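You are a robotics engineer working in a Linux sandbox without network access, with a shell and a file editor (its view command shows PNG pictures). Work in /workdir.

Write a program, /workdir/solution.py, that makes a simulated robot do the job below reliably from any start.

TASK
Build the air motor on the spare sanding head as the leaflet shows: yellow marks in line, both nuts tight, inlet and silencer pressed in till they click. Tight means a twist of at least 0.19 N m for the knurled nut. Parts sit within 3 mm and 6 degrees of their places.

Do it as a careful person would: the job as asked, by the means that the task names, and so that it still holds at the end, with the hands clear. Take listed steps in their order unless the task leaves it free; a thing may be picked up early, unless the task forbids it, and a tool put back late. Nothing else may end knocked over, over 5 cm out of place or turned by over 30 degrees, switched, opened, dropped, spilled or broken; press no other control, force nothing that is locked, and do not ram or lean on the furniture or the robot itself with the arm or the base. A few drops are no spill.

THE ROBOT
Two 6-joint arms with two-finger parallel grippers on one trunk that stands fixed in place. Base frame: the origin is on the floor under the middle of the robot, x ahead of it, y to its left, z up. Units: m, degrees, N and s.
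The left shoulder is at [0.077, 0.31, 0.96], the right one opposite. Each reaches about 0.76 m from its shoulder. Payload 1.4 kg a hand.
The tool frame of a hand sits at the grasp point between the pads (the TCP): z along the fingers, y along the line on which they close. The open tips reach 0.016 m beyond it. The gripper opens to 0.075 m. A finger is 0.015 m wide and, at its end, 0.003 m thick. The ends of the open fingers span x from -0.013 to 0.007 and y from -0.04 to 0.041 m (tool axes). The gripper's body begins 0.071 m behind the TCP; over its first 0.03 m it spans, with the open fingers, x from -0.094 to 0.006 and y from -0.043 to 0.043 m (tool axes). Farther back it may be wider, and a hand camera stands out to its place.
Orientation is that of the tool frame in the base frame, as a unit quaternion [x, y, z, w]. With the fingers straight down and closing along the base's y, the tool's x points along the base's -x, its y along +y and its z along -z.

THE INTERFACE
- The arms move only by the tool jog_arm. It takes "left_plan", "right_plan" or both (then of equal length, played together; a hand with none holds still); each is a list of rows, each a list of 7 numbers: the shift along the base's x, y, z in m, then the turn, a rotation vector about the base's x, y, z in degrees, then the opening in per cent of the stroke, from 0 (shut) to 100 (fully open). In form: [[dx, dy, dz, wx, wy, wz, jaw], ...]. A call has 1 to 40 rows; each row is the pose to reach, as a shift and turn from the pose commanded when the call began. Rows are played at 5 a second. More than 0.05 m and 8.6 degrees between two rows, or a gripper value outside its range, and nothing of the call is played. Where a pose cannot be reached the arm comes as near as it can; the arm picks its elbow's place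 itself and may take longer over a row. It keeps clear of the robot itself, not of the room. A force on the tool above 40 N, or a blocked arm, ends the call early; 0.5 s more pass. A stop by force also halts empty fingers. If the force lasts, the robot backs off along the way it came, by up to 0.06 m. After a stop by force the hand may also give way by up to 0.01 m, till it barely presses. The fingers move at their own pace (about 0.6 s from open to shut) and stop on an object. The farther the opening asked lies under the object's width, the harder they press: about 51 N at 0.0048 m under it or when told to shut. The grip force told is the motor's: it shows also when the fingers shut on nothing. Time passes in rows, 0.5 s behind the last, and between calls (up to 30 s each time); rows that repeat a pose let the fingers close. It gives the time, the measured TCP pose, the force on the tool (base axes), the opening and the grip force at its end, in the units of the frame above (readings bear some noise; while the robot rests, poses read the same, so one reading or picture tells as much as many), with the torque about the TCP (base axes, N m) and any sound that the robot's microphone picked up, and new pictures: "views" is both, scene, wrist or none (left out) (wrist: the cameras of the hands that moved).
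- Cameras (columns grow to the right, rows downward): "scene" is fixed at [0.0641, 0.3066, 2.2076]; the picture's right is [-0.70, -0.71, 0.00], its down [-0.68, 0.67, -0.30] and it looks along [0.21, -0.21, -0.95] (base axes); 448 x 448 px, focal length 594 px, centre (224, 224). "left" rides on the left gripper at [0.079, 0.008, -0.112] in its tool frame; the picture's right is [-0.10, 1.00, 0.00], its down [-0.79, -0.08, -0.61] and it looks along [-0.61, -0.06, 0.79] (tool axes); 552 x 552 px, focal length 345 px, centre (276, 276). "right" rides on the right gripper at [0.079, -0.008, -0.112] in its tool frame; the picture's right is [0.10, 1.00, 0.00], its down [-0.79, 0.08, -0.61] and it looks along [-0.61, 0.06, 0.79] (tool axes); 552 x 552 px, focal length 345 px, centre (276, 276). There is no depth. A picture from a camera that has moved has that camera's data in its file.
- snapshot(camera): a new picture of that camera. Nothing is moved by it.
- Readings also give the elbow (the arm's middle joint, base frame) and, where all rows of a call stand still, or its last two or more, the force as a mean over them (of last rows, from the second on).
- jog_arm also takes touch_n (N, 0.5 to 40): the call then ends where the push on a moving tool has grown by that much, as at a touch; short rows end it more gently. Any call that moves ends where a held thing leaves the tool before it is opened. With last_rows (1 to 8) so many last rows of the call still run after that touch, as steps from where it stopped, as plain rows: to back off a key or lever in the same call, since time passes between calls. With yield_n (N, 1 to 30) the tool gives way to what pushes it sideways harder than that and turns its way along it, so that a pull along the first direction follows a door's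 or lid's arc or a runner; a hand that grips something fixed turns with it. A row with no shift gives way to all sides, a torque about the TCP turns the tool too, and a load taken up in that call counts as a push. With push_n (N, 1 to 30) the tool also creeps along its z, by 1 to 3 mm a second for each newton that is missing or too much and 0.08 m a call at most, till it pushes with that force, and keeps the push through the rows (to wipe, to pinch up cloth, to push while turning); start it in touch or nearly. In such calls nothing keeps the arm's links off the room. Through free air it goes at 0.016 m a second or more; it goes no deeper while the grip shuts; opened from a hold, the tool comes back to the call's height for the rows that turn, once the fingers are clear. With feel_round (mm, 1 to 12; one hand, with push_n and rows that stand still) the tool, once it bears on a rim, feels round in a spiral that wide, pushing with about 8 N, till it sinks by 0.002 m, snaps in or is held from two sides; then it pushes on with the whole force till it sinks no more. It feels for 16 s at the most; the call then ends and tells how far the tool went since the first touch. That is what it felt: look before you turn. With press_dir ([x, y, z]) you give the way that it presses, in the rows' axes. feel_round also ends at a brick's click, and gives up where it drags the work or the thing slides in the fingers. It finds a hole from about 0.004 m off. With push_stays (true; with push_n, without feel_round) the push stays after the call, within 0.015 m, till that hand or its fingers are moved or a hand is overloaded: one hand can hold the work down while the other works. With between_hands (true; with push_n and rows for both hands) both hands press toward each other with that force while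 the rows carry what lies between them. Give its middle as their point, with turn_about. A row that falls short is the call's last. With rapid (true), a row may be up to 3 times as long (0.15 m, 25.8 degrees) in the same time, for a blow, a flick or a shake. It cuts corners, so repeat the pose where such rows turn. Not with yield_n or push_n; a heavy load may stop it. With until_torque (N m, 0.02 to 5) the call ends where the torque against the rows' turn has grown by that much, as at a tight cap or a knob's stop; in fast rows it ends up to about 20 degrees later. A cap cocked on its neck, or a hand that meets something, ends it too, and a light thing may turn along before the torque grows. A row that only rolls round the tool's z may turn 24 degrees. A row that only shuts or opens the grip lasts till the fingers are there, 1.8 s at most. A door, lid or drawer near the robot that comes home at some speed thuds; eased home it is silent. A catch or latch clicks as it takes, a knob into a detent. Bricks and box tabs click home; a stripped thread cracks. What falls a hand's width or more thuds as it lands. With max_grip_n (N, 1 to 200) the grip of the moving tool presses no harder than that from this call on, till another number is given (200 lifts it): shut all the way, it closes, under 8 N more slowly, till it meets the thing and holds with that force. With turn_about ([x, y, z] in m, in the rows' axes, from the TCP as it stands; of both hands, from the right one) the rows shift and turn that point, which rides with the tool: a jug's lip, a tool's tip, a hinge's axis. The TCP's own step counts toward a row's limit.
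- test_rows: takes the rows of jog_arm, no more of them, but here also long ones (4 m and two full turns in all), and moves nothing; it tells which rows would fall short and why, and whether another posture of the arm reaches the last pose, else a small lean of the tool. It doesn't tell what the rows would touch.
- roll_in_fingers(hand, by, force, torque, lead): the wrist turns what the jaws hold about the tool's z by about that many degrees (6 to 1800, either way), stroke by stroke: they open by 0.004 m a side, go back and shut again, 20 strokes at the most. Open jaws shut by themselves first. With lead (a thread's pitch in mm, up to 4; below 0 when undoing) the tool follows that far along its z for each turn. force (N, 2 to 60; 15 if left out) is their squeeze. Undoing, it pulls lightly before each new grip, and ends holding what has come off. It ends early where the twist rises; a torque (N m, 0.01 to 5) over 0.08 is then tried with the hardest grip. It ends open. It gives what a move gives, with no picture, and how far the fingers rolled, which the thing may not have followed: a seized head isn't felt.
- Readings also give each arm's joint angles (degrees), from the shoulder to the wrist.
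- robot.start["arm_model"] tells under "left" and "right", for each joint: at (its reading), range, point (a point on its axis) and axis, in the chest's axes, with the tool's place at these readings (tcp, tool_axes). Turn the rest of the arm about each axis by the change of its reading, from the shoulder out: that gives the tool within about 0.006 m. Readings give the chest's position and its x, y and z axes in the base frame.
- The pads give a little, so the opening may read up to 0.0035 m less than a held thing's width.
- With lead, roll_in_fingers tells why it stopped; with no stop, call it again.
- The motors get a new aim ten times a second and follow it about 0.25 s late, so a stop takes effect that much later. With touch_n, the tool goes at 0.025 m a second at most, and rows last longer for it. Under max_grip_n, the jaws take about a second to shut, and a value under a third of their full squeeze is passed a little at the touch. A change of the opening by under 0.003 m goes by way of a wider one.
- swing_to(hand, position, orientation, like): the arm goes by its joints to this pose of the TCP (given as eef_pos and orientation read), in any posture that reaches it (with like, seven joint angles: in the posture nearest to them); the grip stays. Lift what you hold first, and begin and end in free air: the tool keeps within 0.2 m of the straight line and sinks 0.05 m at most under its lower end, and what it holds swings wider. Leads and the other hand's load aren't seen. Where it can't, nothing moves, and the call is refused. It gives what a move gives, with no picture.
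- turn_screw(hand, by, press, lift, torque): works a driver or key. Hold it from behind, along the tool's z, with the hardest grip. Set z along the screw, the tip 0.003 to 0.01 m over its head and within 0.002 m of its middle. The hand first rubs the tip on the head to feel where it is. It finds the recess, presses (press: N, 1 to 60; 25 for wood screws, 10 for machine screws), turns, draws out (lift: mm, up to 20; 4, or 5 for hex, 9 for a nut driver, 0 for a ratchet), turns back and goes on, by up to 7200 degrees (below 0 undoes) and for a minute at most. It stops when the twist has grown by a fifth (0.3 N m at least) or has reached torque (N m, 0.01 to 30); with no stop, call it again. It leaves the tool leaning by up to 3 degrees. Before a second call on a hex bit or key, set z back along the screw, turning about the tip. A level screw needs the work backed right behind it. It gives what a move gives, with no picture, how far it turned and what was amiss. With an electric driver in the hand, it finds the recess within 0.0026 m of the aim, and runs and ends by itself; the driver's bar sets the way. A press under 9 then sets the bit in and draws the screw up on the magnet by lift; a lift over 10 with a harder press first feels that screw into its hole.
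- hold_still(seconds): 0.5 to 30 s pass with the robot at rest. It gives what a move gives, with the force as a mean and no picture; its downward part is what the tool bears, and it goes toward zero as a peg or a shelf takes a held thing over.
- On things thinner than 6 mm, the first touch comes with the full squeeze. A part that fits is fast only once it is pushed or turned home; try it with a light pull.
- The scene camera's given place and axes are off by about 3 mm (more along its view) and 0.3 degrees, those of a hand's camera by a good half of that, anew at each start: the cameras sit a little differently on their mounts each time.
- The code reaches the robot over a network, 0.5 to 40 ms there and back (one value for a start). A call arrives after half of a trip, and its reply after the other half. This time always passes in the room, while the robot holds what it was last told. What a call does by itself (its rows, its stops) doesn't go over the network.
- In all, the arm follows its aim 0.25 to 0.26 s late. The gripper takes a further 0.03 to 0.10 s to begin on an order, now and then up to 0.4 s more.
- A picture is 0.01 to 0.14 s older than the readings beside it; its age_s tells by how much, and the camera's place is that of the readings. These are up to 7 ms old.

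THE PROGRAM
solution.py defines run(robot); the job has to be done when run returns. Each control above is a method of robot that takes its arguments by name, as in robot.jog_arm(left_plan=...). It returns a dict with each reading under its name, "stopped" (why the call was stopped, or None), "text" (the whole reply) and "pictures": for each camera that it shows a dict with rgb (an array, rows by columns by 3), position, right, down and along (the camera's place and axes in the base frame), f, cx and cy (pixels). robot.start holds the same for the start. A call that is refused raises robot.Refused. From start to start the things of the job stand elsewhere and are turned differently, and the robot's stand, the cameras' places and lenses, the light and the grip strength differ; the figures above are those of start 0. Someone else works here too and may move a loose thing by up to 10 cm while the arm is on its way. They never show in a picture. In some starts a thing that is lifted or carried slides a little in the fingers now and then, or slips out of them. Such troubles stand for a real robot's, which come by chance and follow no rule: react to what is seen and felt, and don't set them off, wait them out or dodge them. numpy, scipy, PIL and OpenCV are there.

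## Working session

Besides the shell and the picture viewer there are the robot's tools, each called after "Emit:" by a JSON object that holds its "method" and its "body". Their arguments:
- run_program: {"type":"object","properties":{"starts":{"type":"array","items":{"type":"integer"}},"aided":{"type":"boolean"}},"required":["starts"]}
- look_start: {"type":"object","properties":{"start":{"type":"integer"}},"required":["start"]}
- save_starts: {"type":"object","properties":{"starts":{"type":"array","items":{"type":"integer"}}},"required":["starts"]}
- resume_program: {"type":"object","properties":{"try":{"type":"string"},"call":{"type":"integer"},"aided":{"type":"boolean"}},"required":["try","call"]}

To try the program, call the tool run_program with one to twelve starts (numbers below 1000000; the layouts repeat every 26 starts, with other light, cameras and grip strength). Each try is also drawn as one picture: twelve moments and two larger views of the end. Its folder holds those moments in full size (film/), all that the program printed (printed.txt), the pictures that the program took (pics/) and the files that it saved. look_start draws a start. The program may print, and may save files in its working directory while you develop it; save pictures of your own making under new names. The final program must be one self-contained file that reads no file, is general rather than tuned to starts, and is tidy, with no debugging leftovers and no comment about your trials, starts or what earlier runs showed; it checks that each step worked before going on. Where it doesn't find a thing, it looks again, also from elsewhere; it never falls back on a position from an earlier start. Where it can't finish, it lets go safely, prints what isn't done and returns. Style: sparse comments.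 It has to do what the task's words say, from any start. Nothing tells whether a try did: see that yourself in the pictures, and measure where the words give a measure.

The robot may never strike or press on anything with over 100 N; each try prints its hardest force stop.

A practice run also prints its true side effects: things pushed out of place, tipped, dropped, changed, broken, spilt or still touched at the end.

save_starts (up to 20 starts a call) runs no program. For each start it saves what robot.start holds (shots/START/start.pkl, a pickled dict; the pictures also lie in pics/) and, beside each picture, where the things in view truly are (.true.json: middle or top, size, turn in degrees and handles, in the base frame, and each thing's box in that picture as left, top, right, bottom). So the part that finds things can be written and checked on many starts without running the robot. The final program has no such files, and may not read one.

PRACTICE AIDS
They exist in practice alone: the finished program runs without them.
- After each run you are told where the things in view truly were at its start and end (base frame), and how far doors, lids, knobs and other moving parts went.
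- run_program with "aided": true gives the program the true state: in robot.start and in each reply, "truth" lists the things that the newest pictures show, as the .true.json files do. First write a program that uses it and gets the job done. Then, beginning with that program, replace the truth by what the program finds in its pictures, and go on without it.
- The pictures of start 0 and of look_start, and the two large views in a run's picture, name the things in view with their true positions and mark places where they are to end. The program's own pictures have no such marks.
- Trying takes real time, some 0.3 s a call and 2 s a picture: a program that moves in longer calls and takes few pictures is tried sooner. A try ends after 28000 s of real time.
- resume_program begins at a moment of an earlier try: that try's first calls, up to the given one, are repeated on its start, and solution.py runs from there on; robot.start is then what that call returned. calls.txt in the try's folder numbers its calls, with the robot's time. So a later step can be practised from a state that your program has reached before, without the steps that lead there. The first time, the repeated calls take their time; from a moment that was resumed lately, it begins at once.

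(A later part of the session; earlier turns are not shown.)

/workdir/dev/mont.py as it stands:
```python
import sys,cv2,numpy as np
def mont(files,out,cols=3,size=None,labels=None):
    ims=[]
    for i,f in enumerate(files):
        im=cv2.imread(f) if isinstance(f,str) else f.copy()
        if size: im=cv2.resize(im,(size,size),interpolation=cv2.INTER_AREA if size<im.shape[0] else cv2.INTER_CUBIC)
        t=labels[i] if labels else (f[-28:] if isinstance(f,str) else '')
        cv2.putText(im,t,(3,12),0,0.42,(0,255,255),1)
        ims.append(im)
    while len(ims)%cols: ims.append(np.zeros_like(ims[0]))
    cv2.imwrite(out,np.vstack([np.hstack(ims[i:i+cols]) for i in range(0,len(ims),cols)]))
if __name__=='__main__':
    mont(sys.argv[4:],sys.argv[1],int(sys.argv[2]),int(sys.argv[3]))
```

View /workdir/view/a.png

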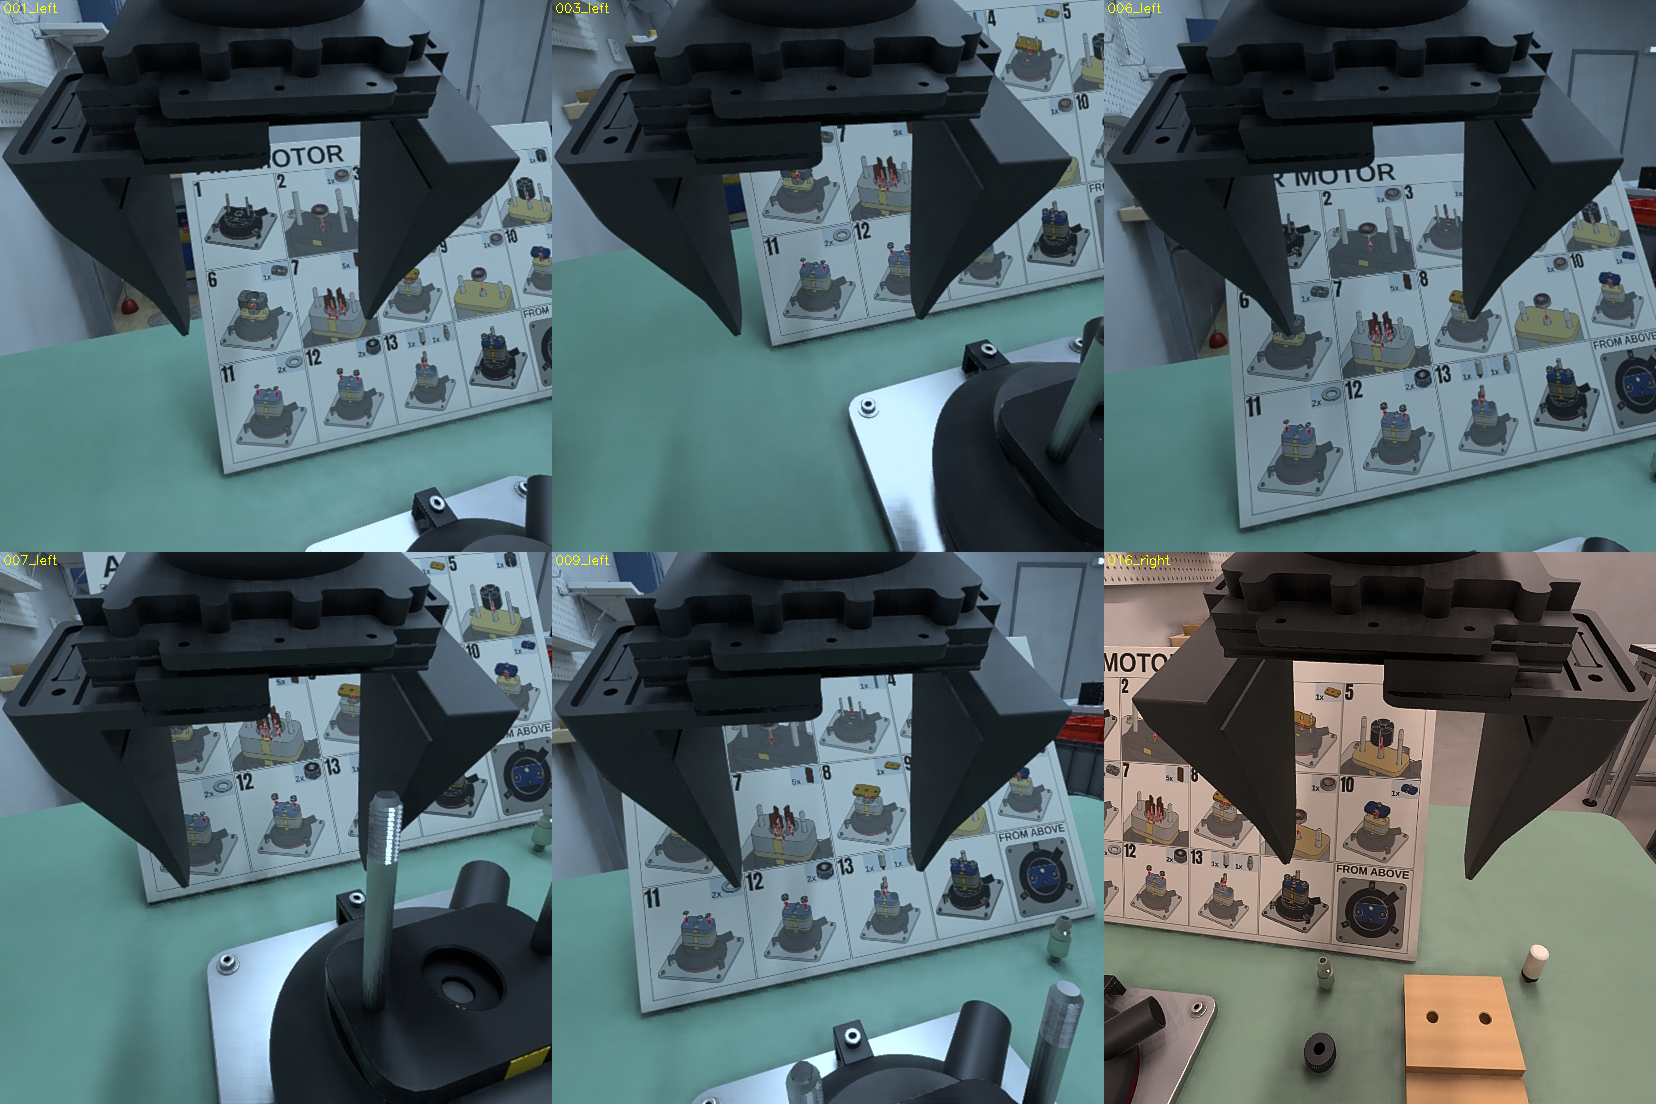

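```bash
cd /workdir; cat > dev/kin0.py <<'E'
import numpy as np,pickle,os
from scipy.spatial.transform import Rotation as Ro
from scipy.optimize import least_squares
def rx(a): c,s=np.cos(a),np.sin(a); return np.array([[1,0,0],[0,c,-s],[0,s,c]])
def ry(a): c,s=np.cos(a),np.sin(a); return np.array([[c,0,s],[0,1,0],[-s,0,c]])
def rz(a): c,s=np.cos(a),np.sin(a); return np.array([[c,-s,0],[s,c,0],[0,0,1]])
D=np.diag([-1.,1,-1])
def fk(h,j,P):
    s=1 if h=='left' else -1
    j=np.radians(j); q=[-s*j[0],j[1],j[3],j[4],s*(j[5]-np.pi/2),s*j[6]]
    R=rz(q[0]); p=np.array([.06,.3*s,0])+R@[P[0],0,0]
    R=R@ry(q[1]); p=p+R@[0,0,P[1]]
    R=R@ry(q[2]); p=p+R@[-P[2],0,P[3]]
    R=R@ry(q[3]-np.pi); p=p+R@[P[4],P[9],-P[5]]
    R=R@rx(q[4])@rz(q[5])@D
    return p+R@P[6:9],R
if __name__=='__main__':
  for h in('left','right'):
    ds=[pickle.load(open(f'shots/{s}/start.pkl','rb'))['arm_model'][h] for s in os.listdir('shots')]
    data=[]
    rng=np.random.default_rng(0)
    for m in ds:
        for k in range(5):
            dq=rng.uniform(-40,40,7); dq[2]=0
            p=np.array(m['tcp']); R=np.array(m['tool_axes']).T
            for i in range(6,-1,-1):
                Q=Ro.from_rotvec(np.array(m['axis'][i])*np.radians(dq[i])).as_matrix()
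                p=Q@(p-m['point'][i])+m['point'][i]; R=Q@R
            data.append((np.array(m['at'])+dq,p,R))
    f=lambda P:np.concatenate([fk(h,j,P)[0]-p for j,p,R in data])
    r=least_squares(f,[.02,.264,.06,.245,0,.074,.044,0,.1656,0])
    print(h,r.x.round(5),np.abs(r.fun).max(),max(np.abs(fk(h,j,r.x)[1]-R).max() for j,p,R in data))
  print(fk('left',[22.9, 55.0, 0.0, 22.0, 68.1, 96.1, 10.7],r.x))
E
python3 dev/kin0.py; head -30 runs/004_start0/calls.txt | tr '\n' ';'
```

```text
left [ 2.0000e-02  2.6399e-01  6.0000e-02  2.4501e-01  2.0000e-05  7.3990e-02
  4.4020e-02 -1.0000e-05  1.6630e-01  0.0000e+00] 0.00012208291706916619 0.00022693389749156578
right [ 0.02     0.26397  0.06004  0.24498 -0.       0.07401  0.04398 -0.
  0.16629 -0.     ] 0.00011228595092083182 0.00020018242128549968
(array([0.58274526, 0.08954871, 0.04327597]), array([[-0.80381538,  0.18488696,  0.56541812],
       [ 0.13913426,  0.98254406, -0.12348618],
       [-0.5783792 , -0.02059105, -0.81550813]]))
1 3.1 s jog_arm;2 3.9 s jog_arm;3 5.1 s jog_arm;4 6.2 s jog_arm;5 7.5 s jog_arm;6 8.7 s jog_arm;7 9.8 s jog_arm;8 10.9 s jog_arm;9 12.1 s jog_arm;10 13.2 s jog_arm;11 15.6 s jog_arm;12 18.9 s jog_arm;13 21.4 s jog_arm;14 22.6 s jog_arm;15 23.7 s jog_arm;16 25.4 s jog_arm;17 26.6 s jog_arm;18 27.7 s jog_arm;19 30.0 s jog_arm;20 32.0 s jog_arm;21 33.9 s jog_arm;22 35.6 s jog_arm;23 37.0 s jog_arm;
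```

```bash
cd /workdir; python3 - <<'E'
import sys; sys.path.insert(0,'dev')
from mont import *
import pickle,os
ims=[];ls=[]
for s in [0,1,2,29]+list(range(4,26)):
    p=pickle.load(open(f'shots/{s}/start.pkl','rb'))['pictures']['scene']
    Y,X=np.meshgrid(np.arange(.7,-.7,-.004),np.arange(1.0,.1,-.004))
    P=np.stack([X,Y,X*0+.748],-1)-p['position']
    z=P@p['along']; u=P@p['right']/z*p['f']+p['cx']; v=P@p['down']/z*p['f']+p['cy']
    im=cv2.remap(p['rgb'][...,::-1].copy(),u.astype('f'),v.astype('f'),1)
    for x in (.4,.6,.8): cv2.line(im,(0,int((1-x)/.004)),(350,int((1-x)/.004)),(0,0,255),1)
    cv2.line(im,(175,0),(175,225),(0,0,255),1)
    ims.append(im);ls.append(str(s))
mont(ims,'view/a.png',5,None,ls)
E
```

```text
(no output)
```

View /workdir/view/a.png

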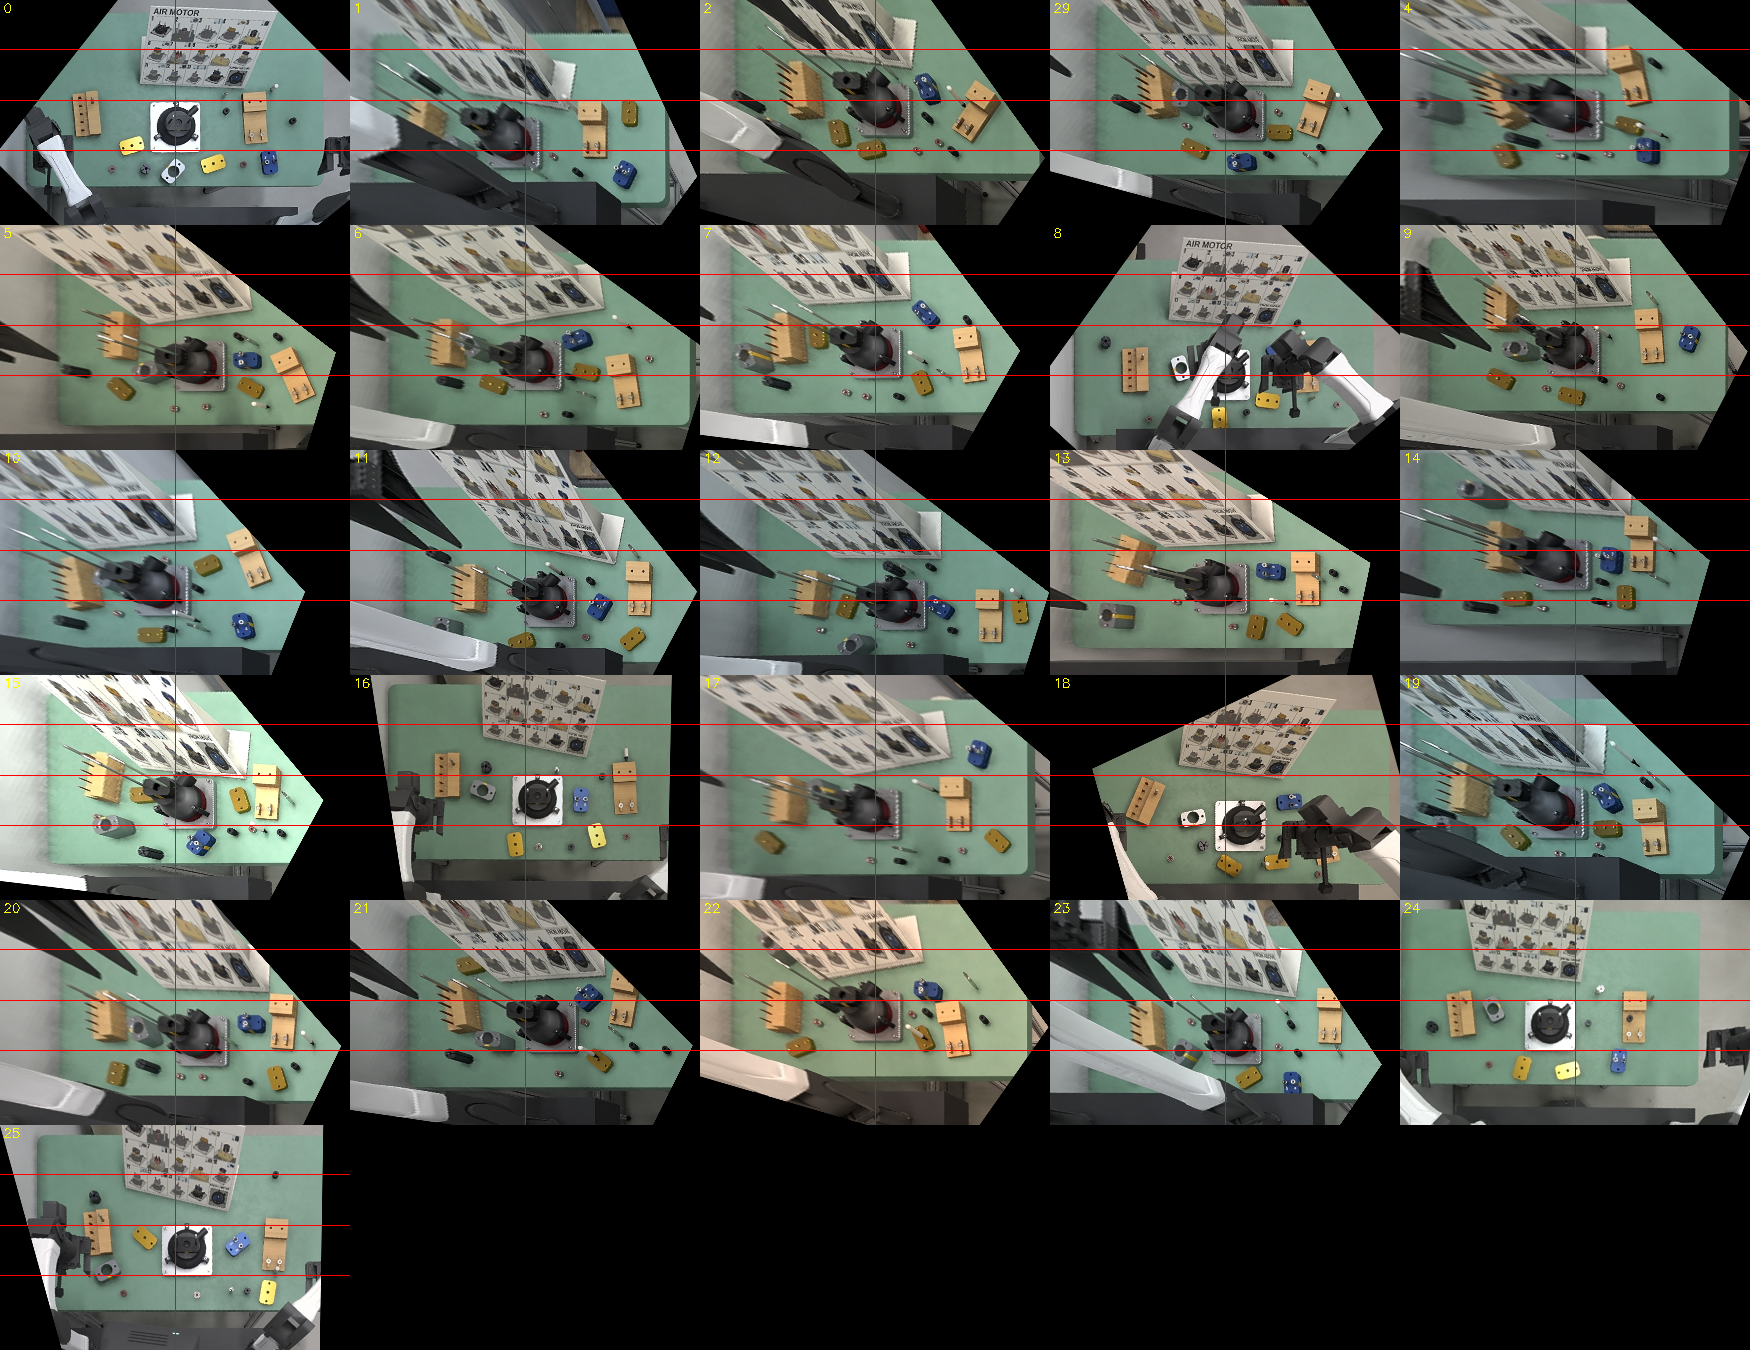

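```bash
cd /workdir; cat > dev/base0.py <<'E'
import numpy as np, pickle, time
from scipy.spatial.transform import Rotation as Ro
def rx(a): c,s=np.cos(a),np.sin(a); return np.array([[1,0,0],[0,c,-s],[0,s,c]])
def ry(a): c,s=np.cos(a),np.sin(a); return np.array([[c,0,s],[0,1,0],[-s,0,c]])
def rz(a): c,s=np.cos(a),np.sin(a); return np.array([[c,-s,0],[s,c,0],[0,0,1]])
rad=np.radians
D=np.diag([-1.,1,-1]); TCP=np.array([.044,0,.1663]); SG={'left':1,'right':-1}
CAMP={'left':np.array([.079,.008,-.112]),'right':np.array([.079,-.008,-.112])}
L1,L2,BEND=.264,np.hypot(.06,.245),np.arctan2(.06,.245)
def toq(h,j):
    s=SG[h]; j=rad(j); return np.array([-s*j[0],j[1],j[3],j[4],s*(j[5]-np.pi/2),s*j[6]])
def fk(h,q):
    R=rz(q[0]); p=np.array([.06,.3*SG[h],.96])+R@[.02,0,0]
    R=R@ry(q[1]); p=p+R@[0,0,L1]
    R=R@ry(q[2]); p=p+R@[-.06,0,.245]
    R=R@ry(q[3]-np.pi); p=p+R@[0,0,-.074]
    R=R@rx(q[4])@rz(q[5])@D
    return p+R@TCP,R
def ik(h,p,R,check=True):
    W=p-R@TCP-[.06,.3*SG[h],.96]
    q1=np.arctan2(W[1],W[0]); M=rz(-q1)@R@D
    q5=-np.arcsin(M[1,2]); ph=np.arctan2(M[0,2],M[2,2]); q6=np.arctan2(M[1,0],M[1,1])
    r=np.hypot(W[0],W[1])-.02+.074*np.sin(ph); z=W[2]+.074*np.cos(ph)
    c=(r*r+z*z-L1*L1-L2*L2)/(2*L1*L2)
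    if abs(c)>1: return None
    e=np.arccos(c); q2=np.arctan2(r,z)-np.arctan2(L2*np.sin(e),L1+L2*c)
    q=np.array([q1,q2,e+BEND,ph+np.pi-q2-e-BEND,q5,q6])
    if check and (e<rad(20) or abs(q[3])>rad(86) or abs(q5)>rad(85) or abs(q6)>rad(115) or q2>rad(115) or q[2]>rad(160)): return None
    return q
class Bot:
    def __init__(s,robot):
        s.r=robot; st=s.last=robot.start; s.log=[]
        s.cmd={h:[np.array(st[h+'_eef_pos']),Ro.from_quat(st[h+'_orientation']).as_matrix()] for h in SG}
        s.jaw={h:100 for h in SG}
    def meas(s,h): return np.array(s.last[h+'_eef_pos']),Ro.from_quat(s.last[h+'_orientation']).as_matrix()
    def play(s,h,poses,tag='',**kw):
        for i in range(0,len(poses),40):
            ch=poses[i:i+40]; p0,R0=s.cmd[h]
            rows=[[float(x) for x in list(p-p0)+list(Ro.from_matrix(R@R0.T).as_rotvec(degrees=True))+[s.jaw[h]]] for p,R in ch]
            k=dict(kw)
            if i+40<len(poses): k.pop('views',None)
            r=s.last=s.r.jog_arm(**{h+'_plan':rows},**k)
            s.cmd[h]=list(ch[-1])
            for key in r:
                if 'reach' in key: print(key,r[key])
            if r['stopped']:
                print(r['stopped']); s.cmd[h]=list(s.meas(h)); break
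        s.log.append(dict(h=h,tag=tag,cmd=s.cmd[h],r=r))
        return r
    def movej(s,h,p,R,**kw):
        q0=ik(h,*s.cmd[h],False); q1=ik(h,np.array(p),R)
        if q1 is None: print('unreachable',p); return
        for n in range(1,100):
            ps=[fk(h,q0+(q1-q0)*i/n) for i in range(n+1)]
            if all(np.linalg.norm(a[0]-b[0])<.04 and Ro.from_matrix(a[1]@b[1].T).magnitude()<rad(8) for a,b in zip(ps,ps[1:])): break
        return s.play(h,ps[1:]+ps[-1:],**kw)
    def movel(s,h,p,R=None,step=.02,hold=1,**kw):
        p0,R0=s.cmd[h]; R=R0 if R is None else R; p=np.array(p)
        rv=Ro.from_matrix(R@R0.T).as_rotvec()
        n=int(max(1,np.ceil(np.linalg.norm(p-p0)/step),np.ceil(np.linalg.norm(rv)/rad(8))))
        ps=[(p0+(p-p0)*i/n,Ro.from_rotvec(rv*i/n).as_matrix()@R0) for i in range(1,n+1)]
        return s.play(h,ps+ps[-1:]*hold,**kw)
    def view(s,h,target,dist,pitch,yaw=0,ang=25,zmin=.8,tag=''):
        R=rz(rad(yaw))@ry(-rad(pitch))@D
        d=R@[-np.sin(rad(ang)),0,np.cos(rad(ang))]
        p=np.array(target)-d*dist-R@CAMP[h]
        if p[2]<zmin: print('low',p); return
        return s.movej(h,p,R,views='wrist',tag=tag)
    def save(s): pickle.dump(s.log,open('log.pkl','wb'))
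E
cat > dev/e1.py <<'E'
def run(robot):
    b=Bot(robot)
    b.movej('right',[.25,-.5,1.0],D)
    b.movej('left',[.35,.2,1.0],ry(-.3)@D)
    for y in (.12,.0,-.1):
        for z,x in ((.92,.74),(.85,.70),(.78,.66)):
            b.view('left',[x+y*.1,y,z],.21,35,-25,ang=25)
    b.movej('left',[.35,.2,1.0],ry(-.3)@D)
    for t,pi,ya in (([.42,.14,.76],0,0),([.42,.14,.76],35,0),([.31,.10,.76],-15,0),([.31,.10,.76],20,0),([.26,.23,.745],0,0),([.51,.29,.78],0,0),([.48,.32,.77],0,-100),([.48,.32,.77],-20,-20)):
        b.view('left',t,.2,pi,ya,zmin=.8)
    b.movej('left',[.25,.5,1.0],D)
    b.movej('right',[.35,-.2,1.0],ry(-.3)@D)
    for y in (-.05,-.15,-.22):
        for z,x in ((.92,.74),(.85,.70),(.78,.66)):
            b.view('right',[x+y*.1,y,z],.21,35,15,ang=25)
    b.movej('right',[.35,-.2,1.0],ry(-.3)@D)
    for t,pi,ya in (([.48,-.25,.76],0,0),([.48,-.25,.76],30,0),([.48,-.38,.76],10,0),([.27,-.40,.76],-10,0),([.27,-.40,.76],10,70),([.25,-.2,.75],0,0)):
        b.view('right',t,.19,pi,ya,zmin=.79)
    b.movej('right',[.3,-.2,1.0],D)
    b.view('right',[.4,-.06,.8],.27,0,0,ang=18)
    b.view('right',[.4,-.06,.8],.27,30,30,ang=18)
    b.save()
E
cat dev/base0.py dev/e1.py > solution.py
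```

```text
(no output)
```

Emit:
{"method": "run_program", "body": {"starts": [18], "aided": true}}

```text
start 18: the program ran to its end; ended at 61 s after 29 calls; force stops 0; side effects: none; picture: runs/005_start18/film.png
truly, at the start (base frame, m): ball bearing middle [0.261, 0.226, 0.744], turned -163.0 degrees; ball bearing middle [0.197, -0.364, 0.744], turned 179.0 degrees; motor shaft middle [0.514, 0.286, 0.781], turned -114.0 degrees; end plate middle [0.232, -0.009, 0.745], turned 58.0 degrees; end plate middle [0.248, -0.198, 0.745], turned -83.0 degrees; rotor middle [0.312, 0.097, 0.755], turned -175.0 degrees; motor cylinder middle [0.418, 0.139, 0.755], turned -79.0 degrees; vane middle [0.438, 0.373, 0.761], turned -114.0 degrees; vane middle [0.467, 0.36, 0.761], turned -114.0 degrees; vane middle [0.497, 0.347, 0.761], turned -114.0 degrees; vane middle [0.526, 0.334, 0.761], turned -114.0 degrees; vane middle [0.555, 0.321, 0.761], turned -114.0 degrees; motor cover middle [0.485, -0.246, 0.754], turned 95.0 degrees; washer middle [0.269, -0.377, 0.757], turned -77.0 degrees; knurled nut middle [0.485, -0.38, 0.749], turned 160.0 degrees; knurled nut middle [0.34, -0.213, 0.749], turned 66.0 degrees
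truly, at the end (base frame, m): ball bearing middle [0.261, 0.226, 0.744], turned -163.0 degrees; ball bearing middle [0.197, -0.364, 0.744], turned 179.0 degrees; motor shaft middle [0.514, 0.286, 0.781], turned -114.0 degrees; end plate middle [0.232, -0.009, 0.745], turned 58.0 degrees; end plate middle [0.248, -0.198, 0.745], turned -83.0 degrees; rotor middle [0.312, 0.097, 0.755], turned -175.0 degrees; motor cylinder middle [0.418, 0.139, 0.755], turned -79.0 degrees; vane middle [0.438, 0.373, 0.761], turned -114.0 degrees; vane middle [0.467, 0.36, 0.761], turned -114.0 degrees; vane middle [0.497, 0.347, 0.761], turned -114.0 degrees; vane middle [0.526, 0.334, 0.761], turned -114.0 degrees; vane middle [0.555, 0.321, 0.761], turned -114.0 degrees; motor cover middle [0.485, -0.246, 0.754], turned 95.0 degrees; knurled nut middle [0.485, -0.38, 0.749], turned 160.0 degrees; silencer middle [0.238, -0.142, 0.764], turned -141.0 degrees; vane block middle [0.488, 0.327, 0.754], turned -114.0 degrees
unreachable [0.70066471 0.13511101 0.97856751]
unreachable [0.66066471 0.13511101 0.90856751]
unreachable [0.68866471 0.01511101 0.97856751]
unreachable [0.64866471 0.01511101 0.90856751]
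unreachable [ 0.67866471 -0.08488899  0.97856751]
unreachable [ 0.63866471 -0.08488899  0.90856751]
unreachable [ 0.59866471 -0.08488899  0.83856751]
unreachable [0.49464657 0.30615566 0.83697377]
stopped in row 13 (left hand): the arm was blocked; the commanded pose is now the measured one
unreachable [ 0.68182061 -0.05596717  0.97856751]
unreachable [ 0.64182061 -0.05596717  0.90856751]
unreachable [ 0.67182061 -0.15596717  0.97856751]
unreachable [ 0.66482061 -0.22596717  0.97856751]
```

```bash
cd /workdir; cat > dev/sh.py <<'E'
import sys,pickle,glob; sys.path.insert(0,'/workdir/dev')
from mont import *
def load(n):
    d=sorted(glob.glob(f'/workdir/runs/{n:03d}_*'))[0]
    return pickle.load(open(d+'/log.pkl','rb'))
def pics(L): return [(i,h,p) for i,e in enumerate(L) for h,p in e['r'].get('pictures',{}).items()]
def up(p): return np.ascontiguousarray(p['rgb'][::-1,::-1,::-1])
E
python3 - <<'E'
import sys; sys.path.insert(0,'dev')
from sh import *
L=load(5); P=pics(L)
mont([up(p)[140:] for i,h,p in P],'view/a.png',6,None,[str(i) for i,h,p in P])
im=cv2.imread('view/a.png'); cv2.imwrite('view/a.png',cv2.resize(im,None,fx=.55,fy=.55,interpolation=cv2.INTER_AREA)); print([i for i,h,p in P])
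E
```

```text
[2, 3, 5, 6, 7, 8, 9, 10, 11, 14, 15, 16, 17, 18, 20, 21, 22, 23, 24, 25, 27, 28]
```

View /workdir/view/a.png

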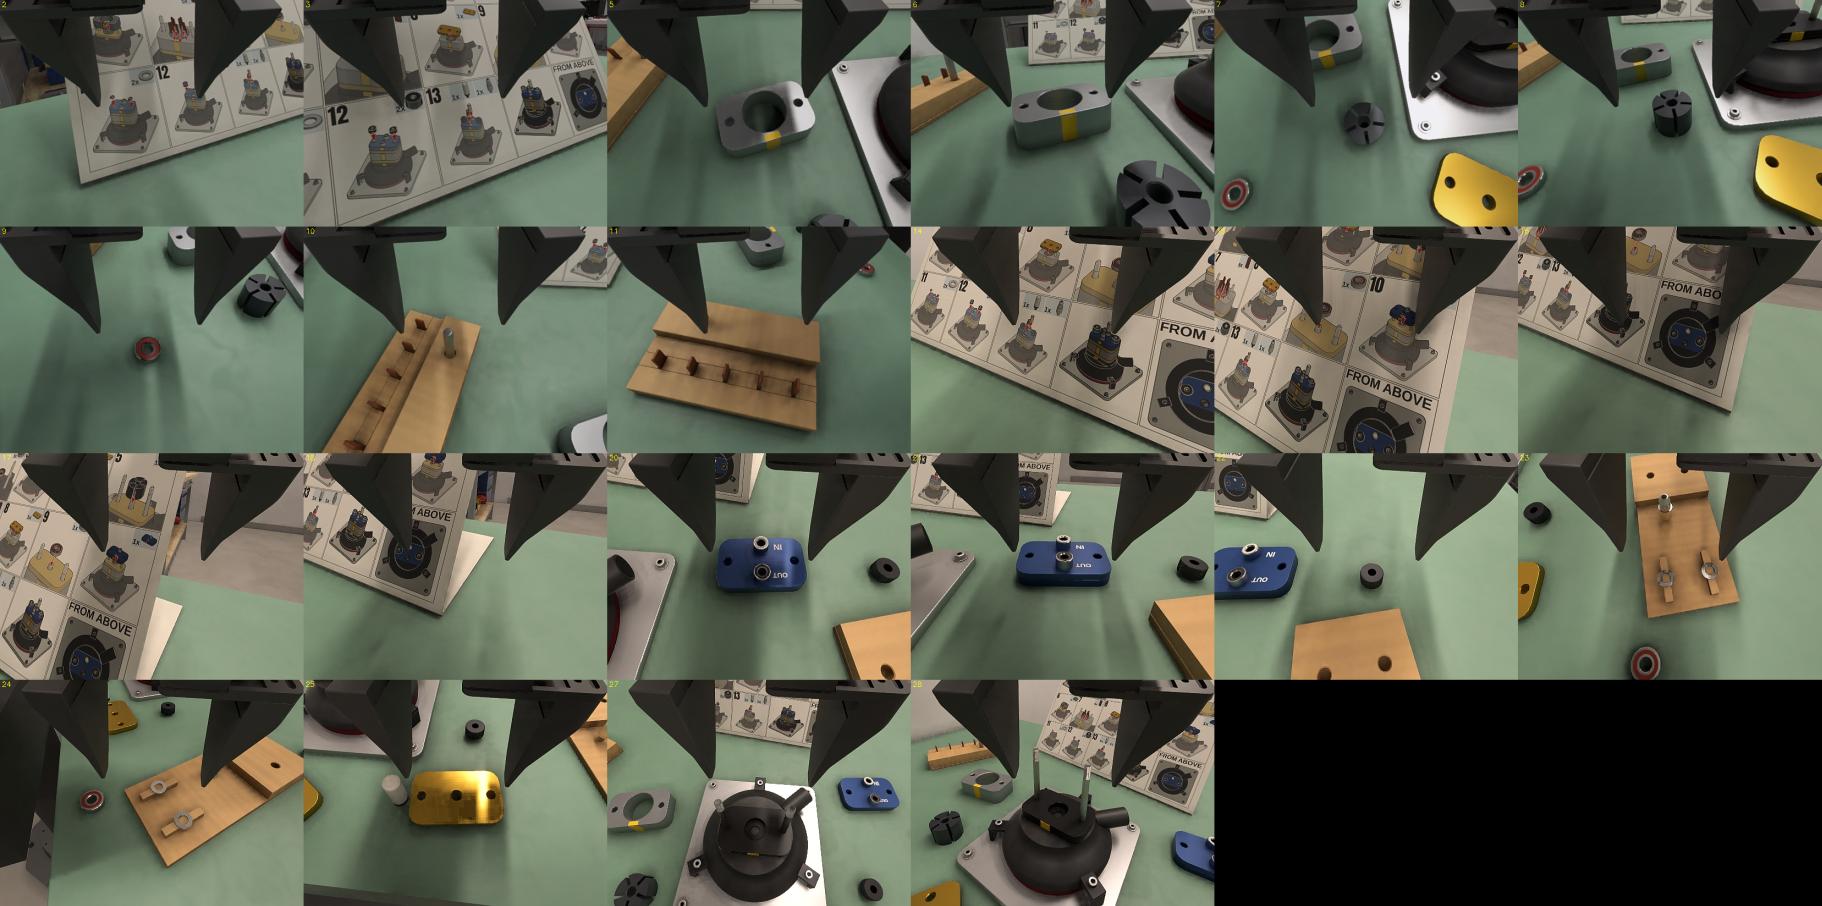

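```bash
cd /workdir; python3 - <<'E'
import sys; sys.path.insert(0,'dev')
from sh import *
L=load(5); P={i:up(p) for i,h,p in pics(L)}
def cr(i,x,y,r): 
    im=cv2.copyMakeBorder(P[i],200,200,200,200,0)
    return cv2.resize(im[y-r+200:y+r+200,x-r+200:x+r+200],(400,400),interpolation=cv2.INTER_CUBIC)
ims=[cr(3,290,350,90),cr(14,370,380,80),cr(16,315,335,75),cr(17,240,205,70),cr(6,460,475,90),cr(6,275,350,100),cr(11,200,400,90),cr(10,250,350,60),cr(21,278,340,90),cr(23,268,232,35),cr(23,310,365,65),cr(28,275,360,105)]
ims=[(255*(i/255.)**.7).astype('u1') for i in ims]
mont(ims,'view/a.png',4)
for i,e in enumerate(L):
    h=e['h']; r=e['r']
    from scipy.spatial.transform import Rotation as Ro
    if i<14: print(i,((np.array(r[h+'_eef_pos'])-e['cmd'][0])*1000).round(1),(Ro.from_quat(r[h+'_orientation'])*Ro.from_matrix(e['cmd'][1]).inv()).as_rotvec(degrees=True).round(1),r[h+'_force'],r[h+'_ft_torque'],r[h+'_joint angles'])
for e in L:
    for t in e['r'].get('truth',[]):
        if t['name'] in('air inlet','silencer','vane block','parts board') and t['name'] not in P: P[t['name']]=1; print(t)
E
```

```text
0 [-1.3  0.4  5.3] [-0.3  0.5 -1. ] [1.6, -0.7, 0.8] [-0.01, 0.06, -0.04] [-40.4, 7.9, 0.0, 90.4, 81.7, 90.6, -39.4]
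1 [-2.2 -1.7 -1.9] [-0.2  1.7 -1.2] [2.9, -1.7, 1.2] [-0.04, 0.08, -0.08] [19.5, 2.7, 0.0, 97.0, 65.5, 94.7, 17.8]
2 [-9.1 -0.8  1.6] [0.8 1.4 0.9] [-6.0, 1.5, -0.1] [0.05, 0.03, 0.08] [16.0, 54.1, 0.0, 61.0, 31.8, 85.7, -6.9]
3 [ 0.9 -4.6 11.1] [-0.9 -1.  -1.4] [-7.4, 5.4, -1.7] [-0.09, -0.05, -0.06] [27.8, 66.5, 0.0, 36.4, 40.8, 90.6, 1.4]
4 [ 4.8 -8.8  0.1] [-0.8 -0.6 -1.5] [2.9, -2.0, 1.2] [-0.05, -0.04, -0.05] [20.4, 2.5, 0.0, 97.0, 63.3, 94.9, 18.3]
5 [-4.2  8.2  2.2] [ 1.4  0.7 -0.3] [-3.8, 1.7, -0.6] [0.05, 0.01, -0.02] [22.5, 41.1, 0.0, 82.9, 57.1, 91.1, 22.2]
6 [-2.3  1.9 -5.5] [ 0.8  2.2 -0.7] [3.8, -1.3, -1.1] [0.0, 0.07, -0.04] [32.7, 16.3, 0.0, 131.9, 3.5, 107.2, 27.4]
7 [0.9 0.6 1.6] [ 0.3 -1.8 -1.3] [-4.0, 1.3, -0.2] [0.02, -0.08, -0.06] [31.4, 40.1, 0.0, 88.9, 62.6, 83.7, 29.5]
8 [-3.   1.7 -2.8] [ 0.7  2.1 -0.5] [3.1, -2.7, -0.1] [0.01, 0.05, -0.05] [44.9, 12.8, 0.0, 128.3, 26.4, 102.8, 42.8]
9 [ 5.1 -2.4 -3.6] [ 0.8 -0.6  0.9] [2.5, -1.6, -0.7] [0.01, -0.04, 0.01] [18.7, 10.2, 0.0, 135.4, 34.1, 90.9, 19.6]
10 [2.3 0.  6.5] [ 0.8 -1.4  0.6] [-7.0, -0.2, -0.2] [0.02, -0.07, 0.04] [2.3, 54.1, 0.0, 53.8, 70.8, 90.8, 2.9]
11 [-3.9  1.2 -8.4] [0.9 1.8 1. ] [4.2, -1.0, -0.9] [0.0, 0.08, 0.04] [2.5, 37.0, 0.0, 90.2, 54.7, 90.7, -96.5]
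12 [0. 0. 0.] [0. 0. 0.] [0.6, 0.4, -0.1] [-0.03, 0.08, 0.05] [-31.9, 13.3, 0.0, 90.8, 75.6, 89.2, -51.7]
13 [-3.   1.6  1.8] [0.  2.  0.7] [3.0, 1.2, 1.5] [0.02, 0.08, 0.04] [19.6, 3.1, 0.0, 95.7, 66.8, 94.9, 18.2]
{'name': 'air inlet', 'centre': [0.34, -0.372, 0.77], 'size': [0.015, 0.015, 0.044], 'yaw': -63.0, 'tilt': 0, 'foot_top_z': [0.748, 0.792]}
{'name': 'silencer', 'centre': [0.238, -0.142, 0.764], 'size': [0.016, 0.016, 0.048], 'yaw': -141.0, 'tilt': 0, 'foot_top_z': [0.74, 0.788]}
{'name': 'parts board', 'centre': [0.34, -0.384, 0.75], 'size': [0.09, 0.2, 0.021], 'yaw': -77.0, 'tilt': 0, 'foot_top_z': [0.74, 0.761]}
{'name': 'vane block', 'centre': [0.488, 0.327, 0.754], 'size': [0.1, 0.17, 0.028], 'yaw': -114.0, 'tilt': 0, 'foot_top_z': [0.74, 0.768]}
```

View /workdir/view/a.png

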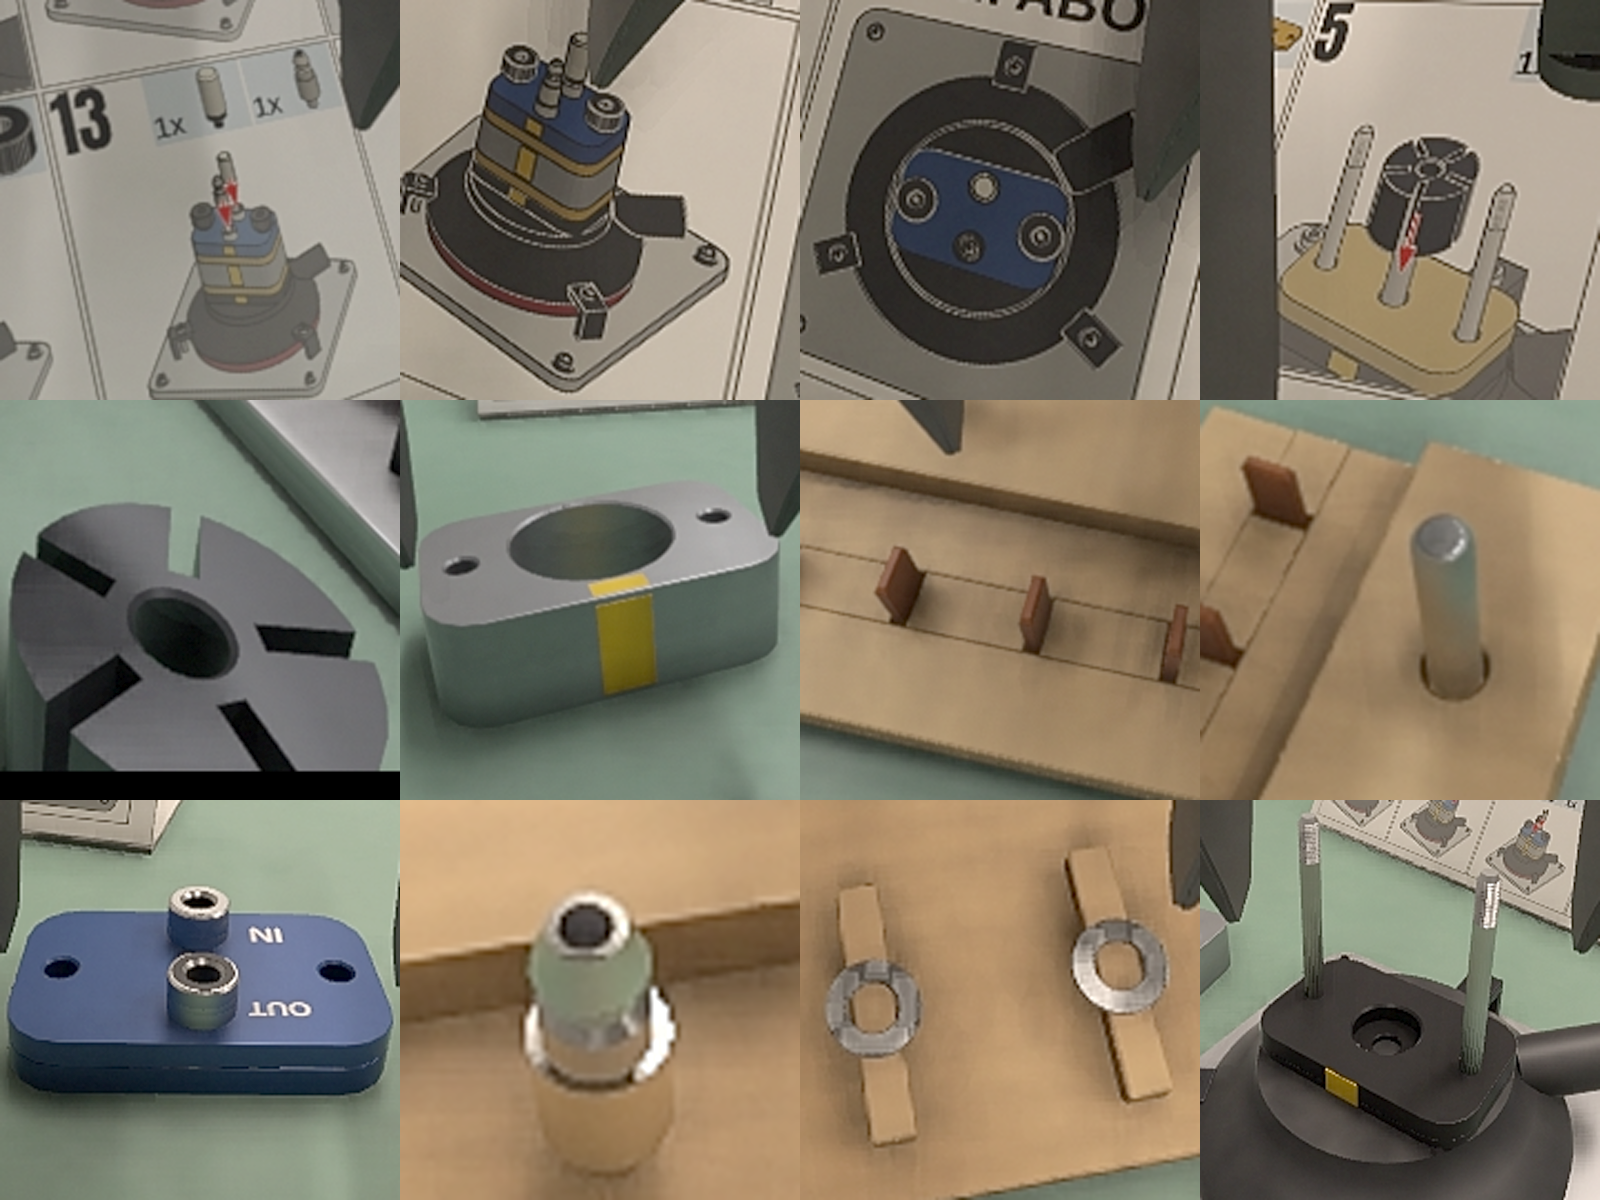

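```bash
cd /workdir; ls runs/005_start18/film; sed -n 11,15p runs/005_start18/calls.txt; python3 -c "
import cv2; im=cv2.imread('runs/005_start18/film.png'); print(im.shape)
import sys; sys.path.insert(0,'dev')
from sh import *
L=load(5); print(L[12]['r']['text'][:900])"
```

```text
00_0s.png
01_5s.png
02_12s.png
03_18s.png
04_24s.png
05_30s.png
06_35s.png
07_41s.png
08_47s.png
09_53s.png
10_59s.png
11_61s.png
11 23.8 s jog_arm
12 27.1 s jog_arm
13 30.2 s jog_arm
14 32.7 s jog_arm
15 35.2 s jog_arm
(1000, 1280, 3)
time_s: 30.2
left_eef_pos: [0.3038, 0.4894, 0.9748]
left_orientation: [0.172, 0.985, -0.003, 0.007]
left_force: [0.6, 0.4, -0.1]
left_ft_torque: [-0.03, 0.08, 0.05]
left_width: 0.0752
left_finger_force: 0.1
left_joint angles: [-31.9, 13.3, 0.0, 90.8, 75.6, 89.2, -51.7]
left_elbow: [0.1288, 0.3437, 1.2162]
right_eef_pos: [0.2481, -0.4992, 1.0042]
right_orientation: [0.005, 1.0, -0.002, -0.006]
right_force: [0.5, -0.9, -0.9]
right_ft_torque: [-0.03, -0.01, -0.01]
right_width: 0.075
right_finger_force: 0.0
right_joint angles: [-40.5, 7.9, 0.0, 90.7, 81.7, 90.5, -39.9]
right_elbow: [0.103, -0.3341, 1.2234]
left joints allow a turn about the tool's z of: [60.0, -180.0]
the left forearm leant on something, up to 14 N
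chest position: [0.0002, -0.0001, 0.96]
chest axes: [[1.0, 0.0001, 0.0], [-0.0001, 1.0, 0.0], [0.0, 0.0, 1.0]]
stops so far: 1
stopped in row 13 (left hand): the arm was blocked; 
```

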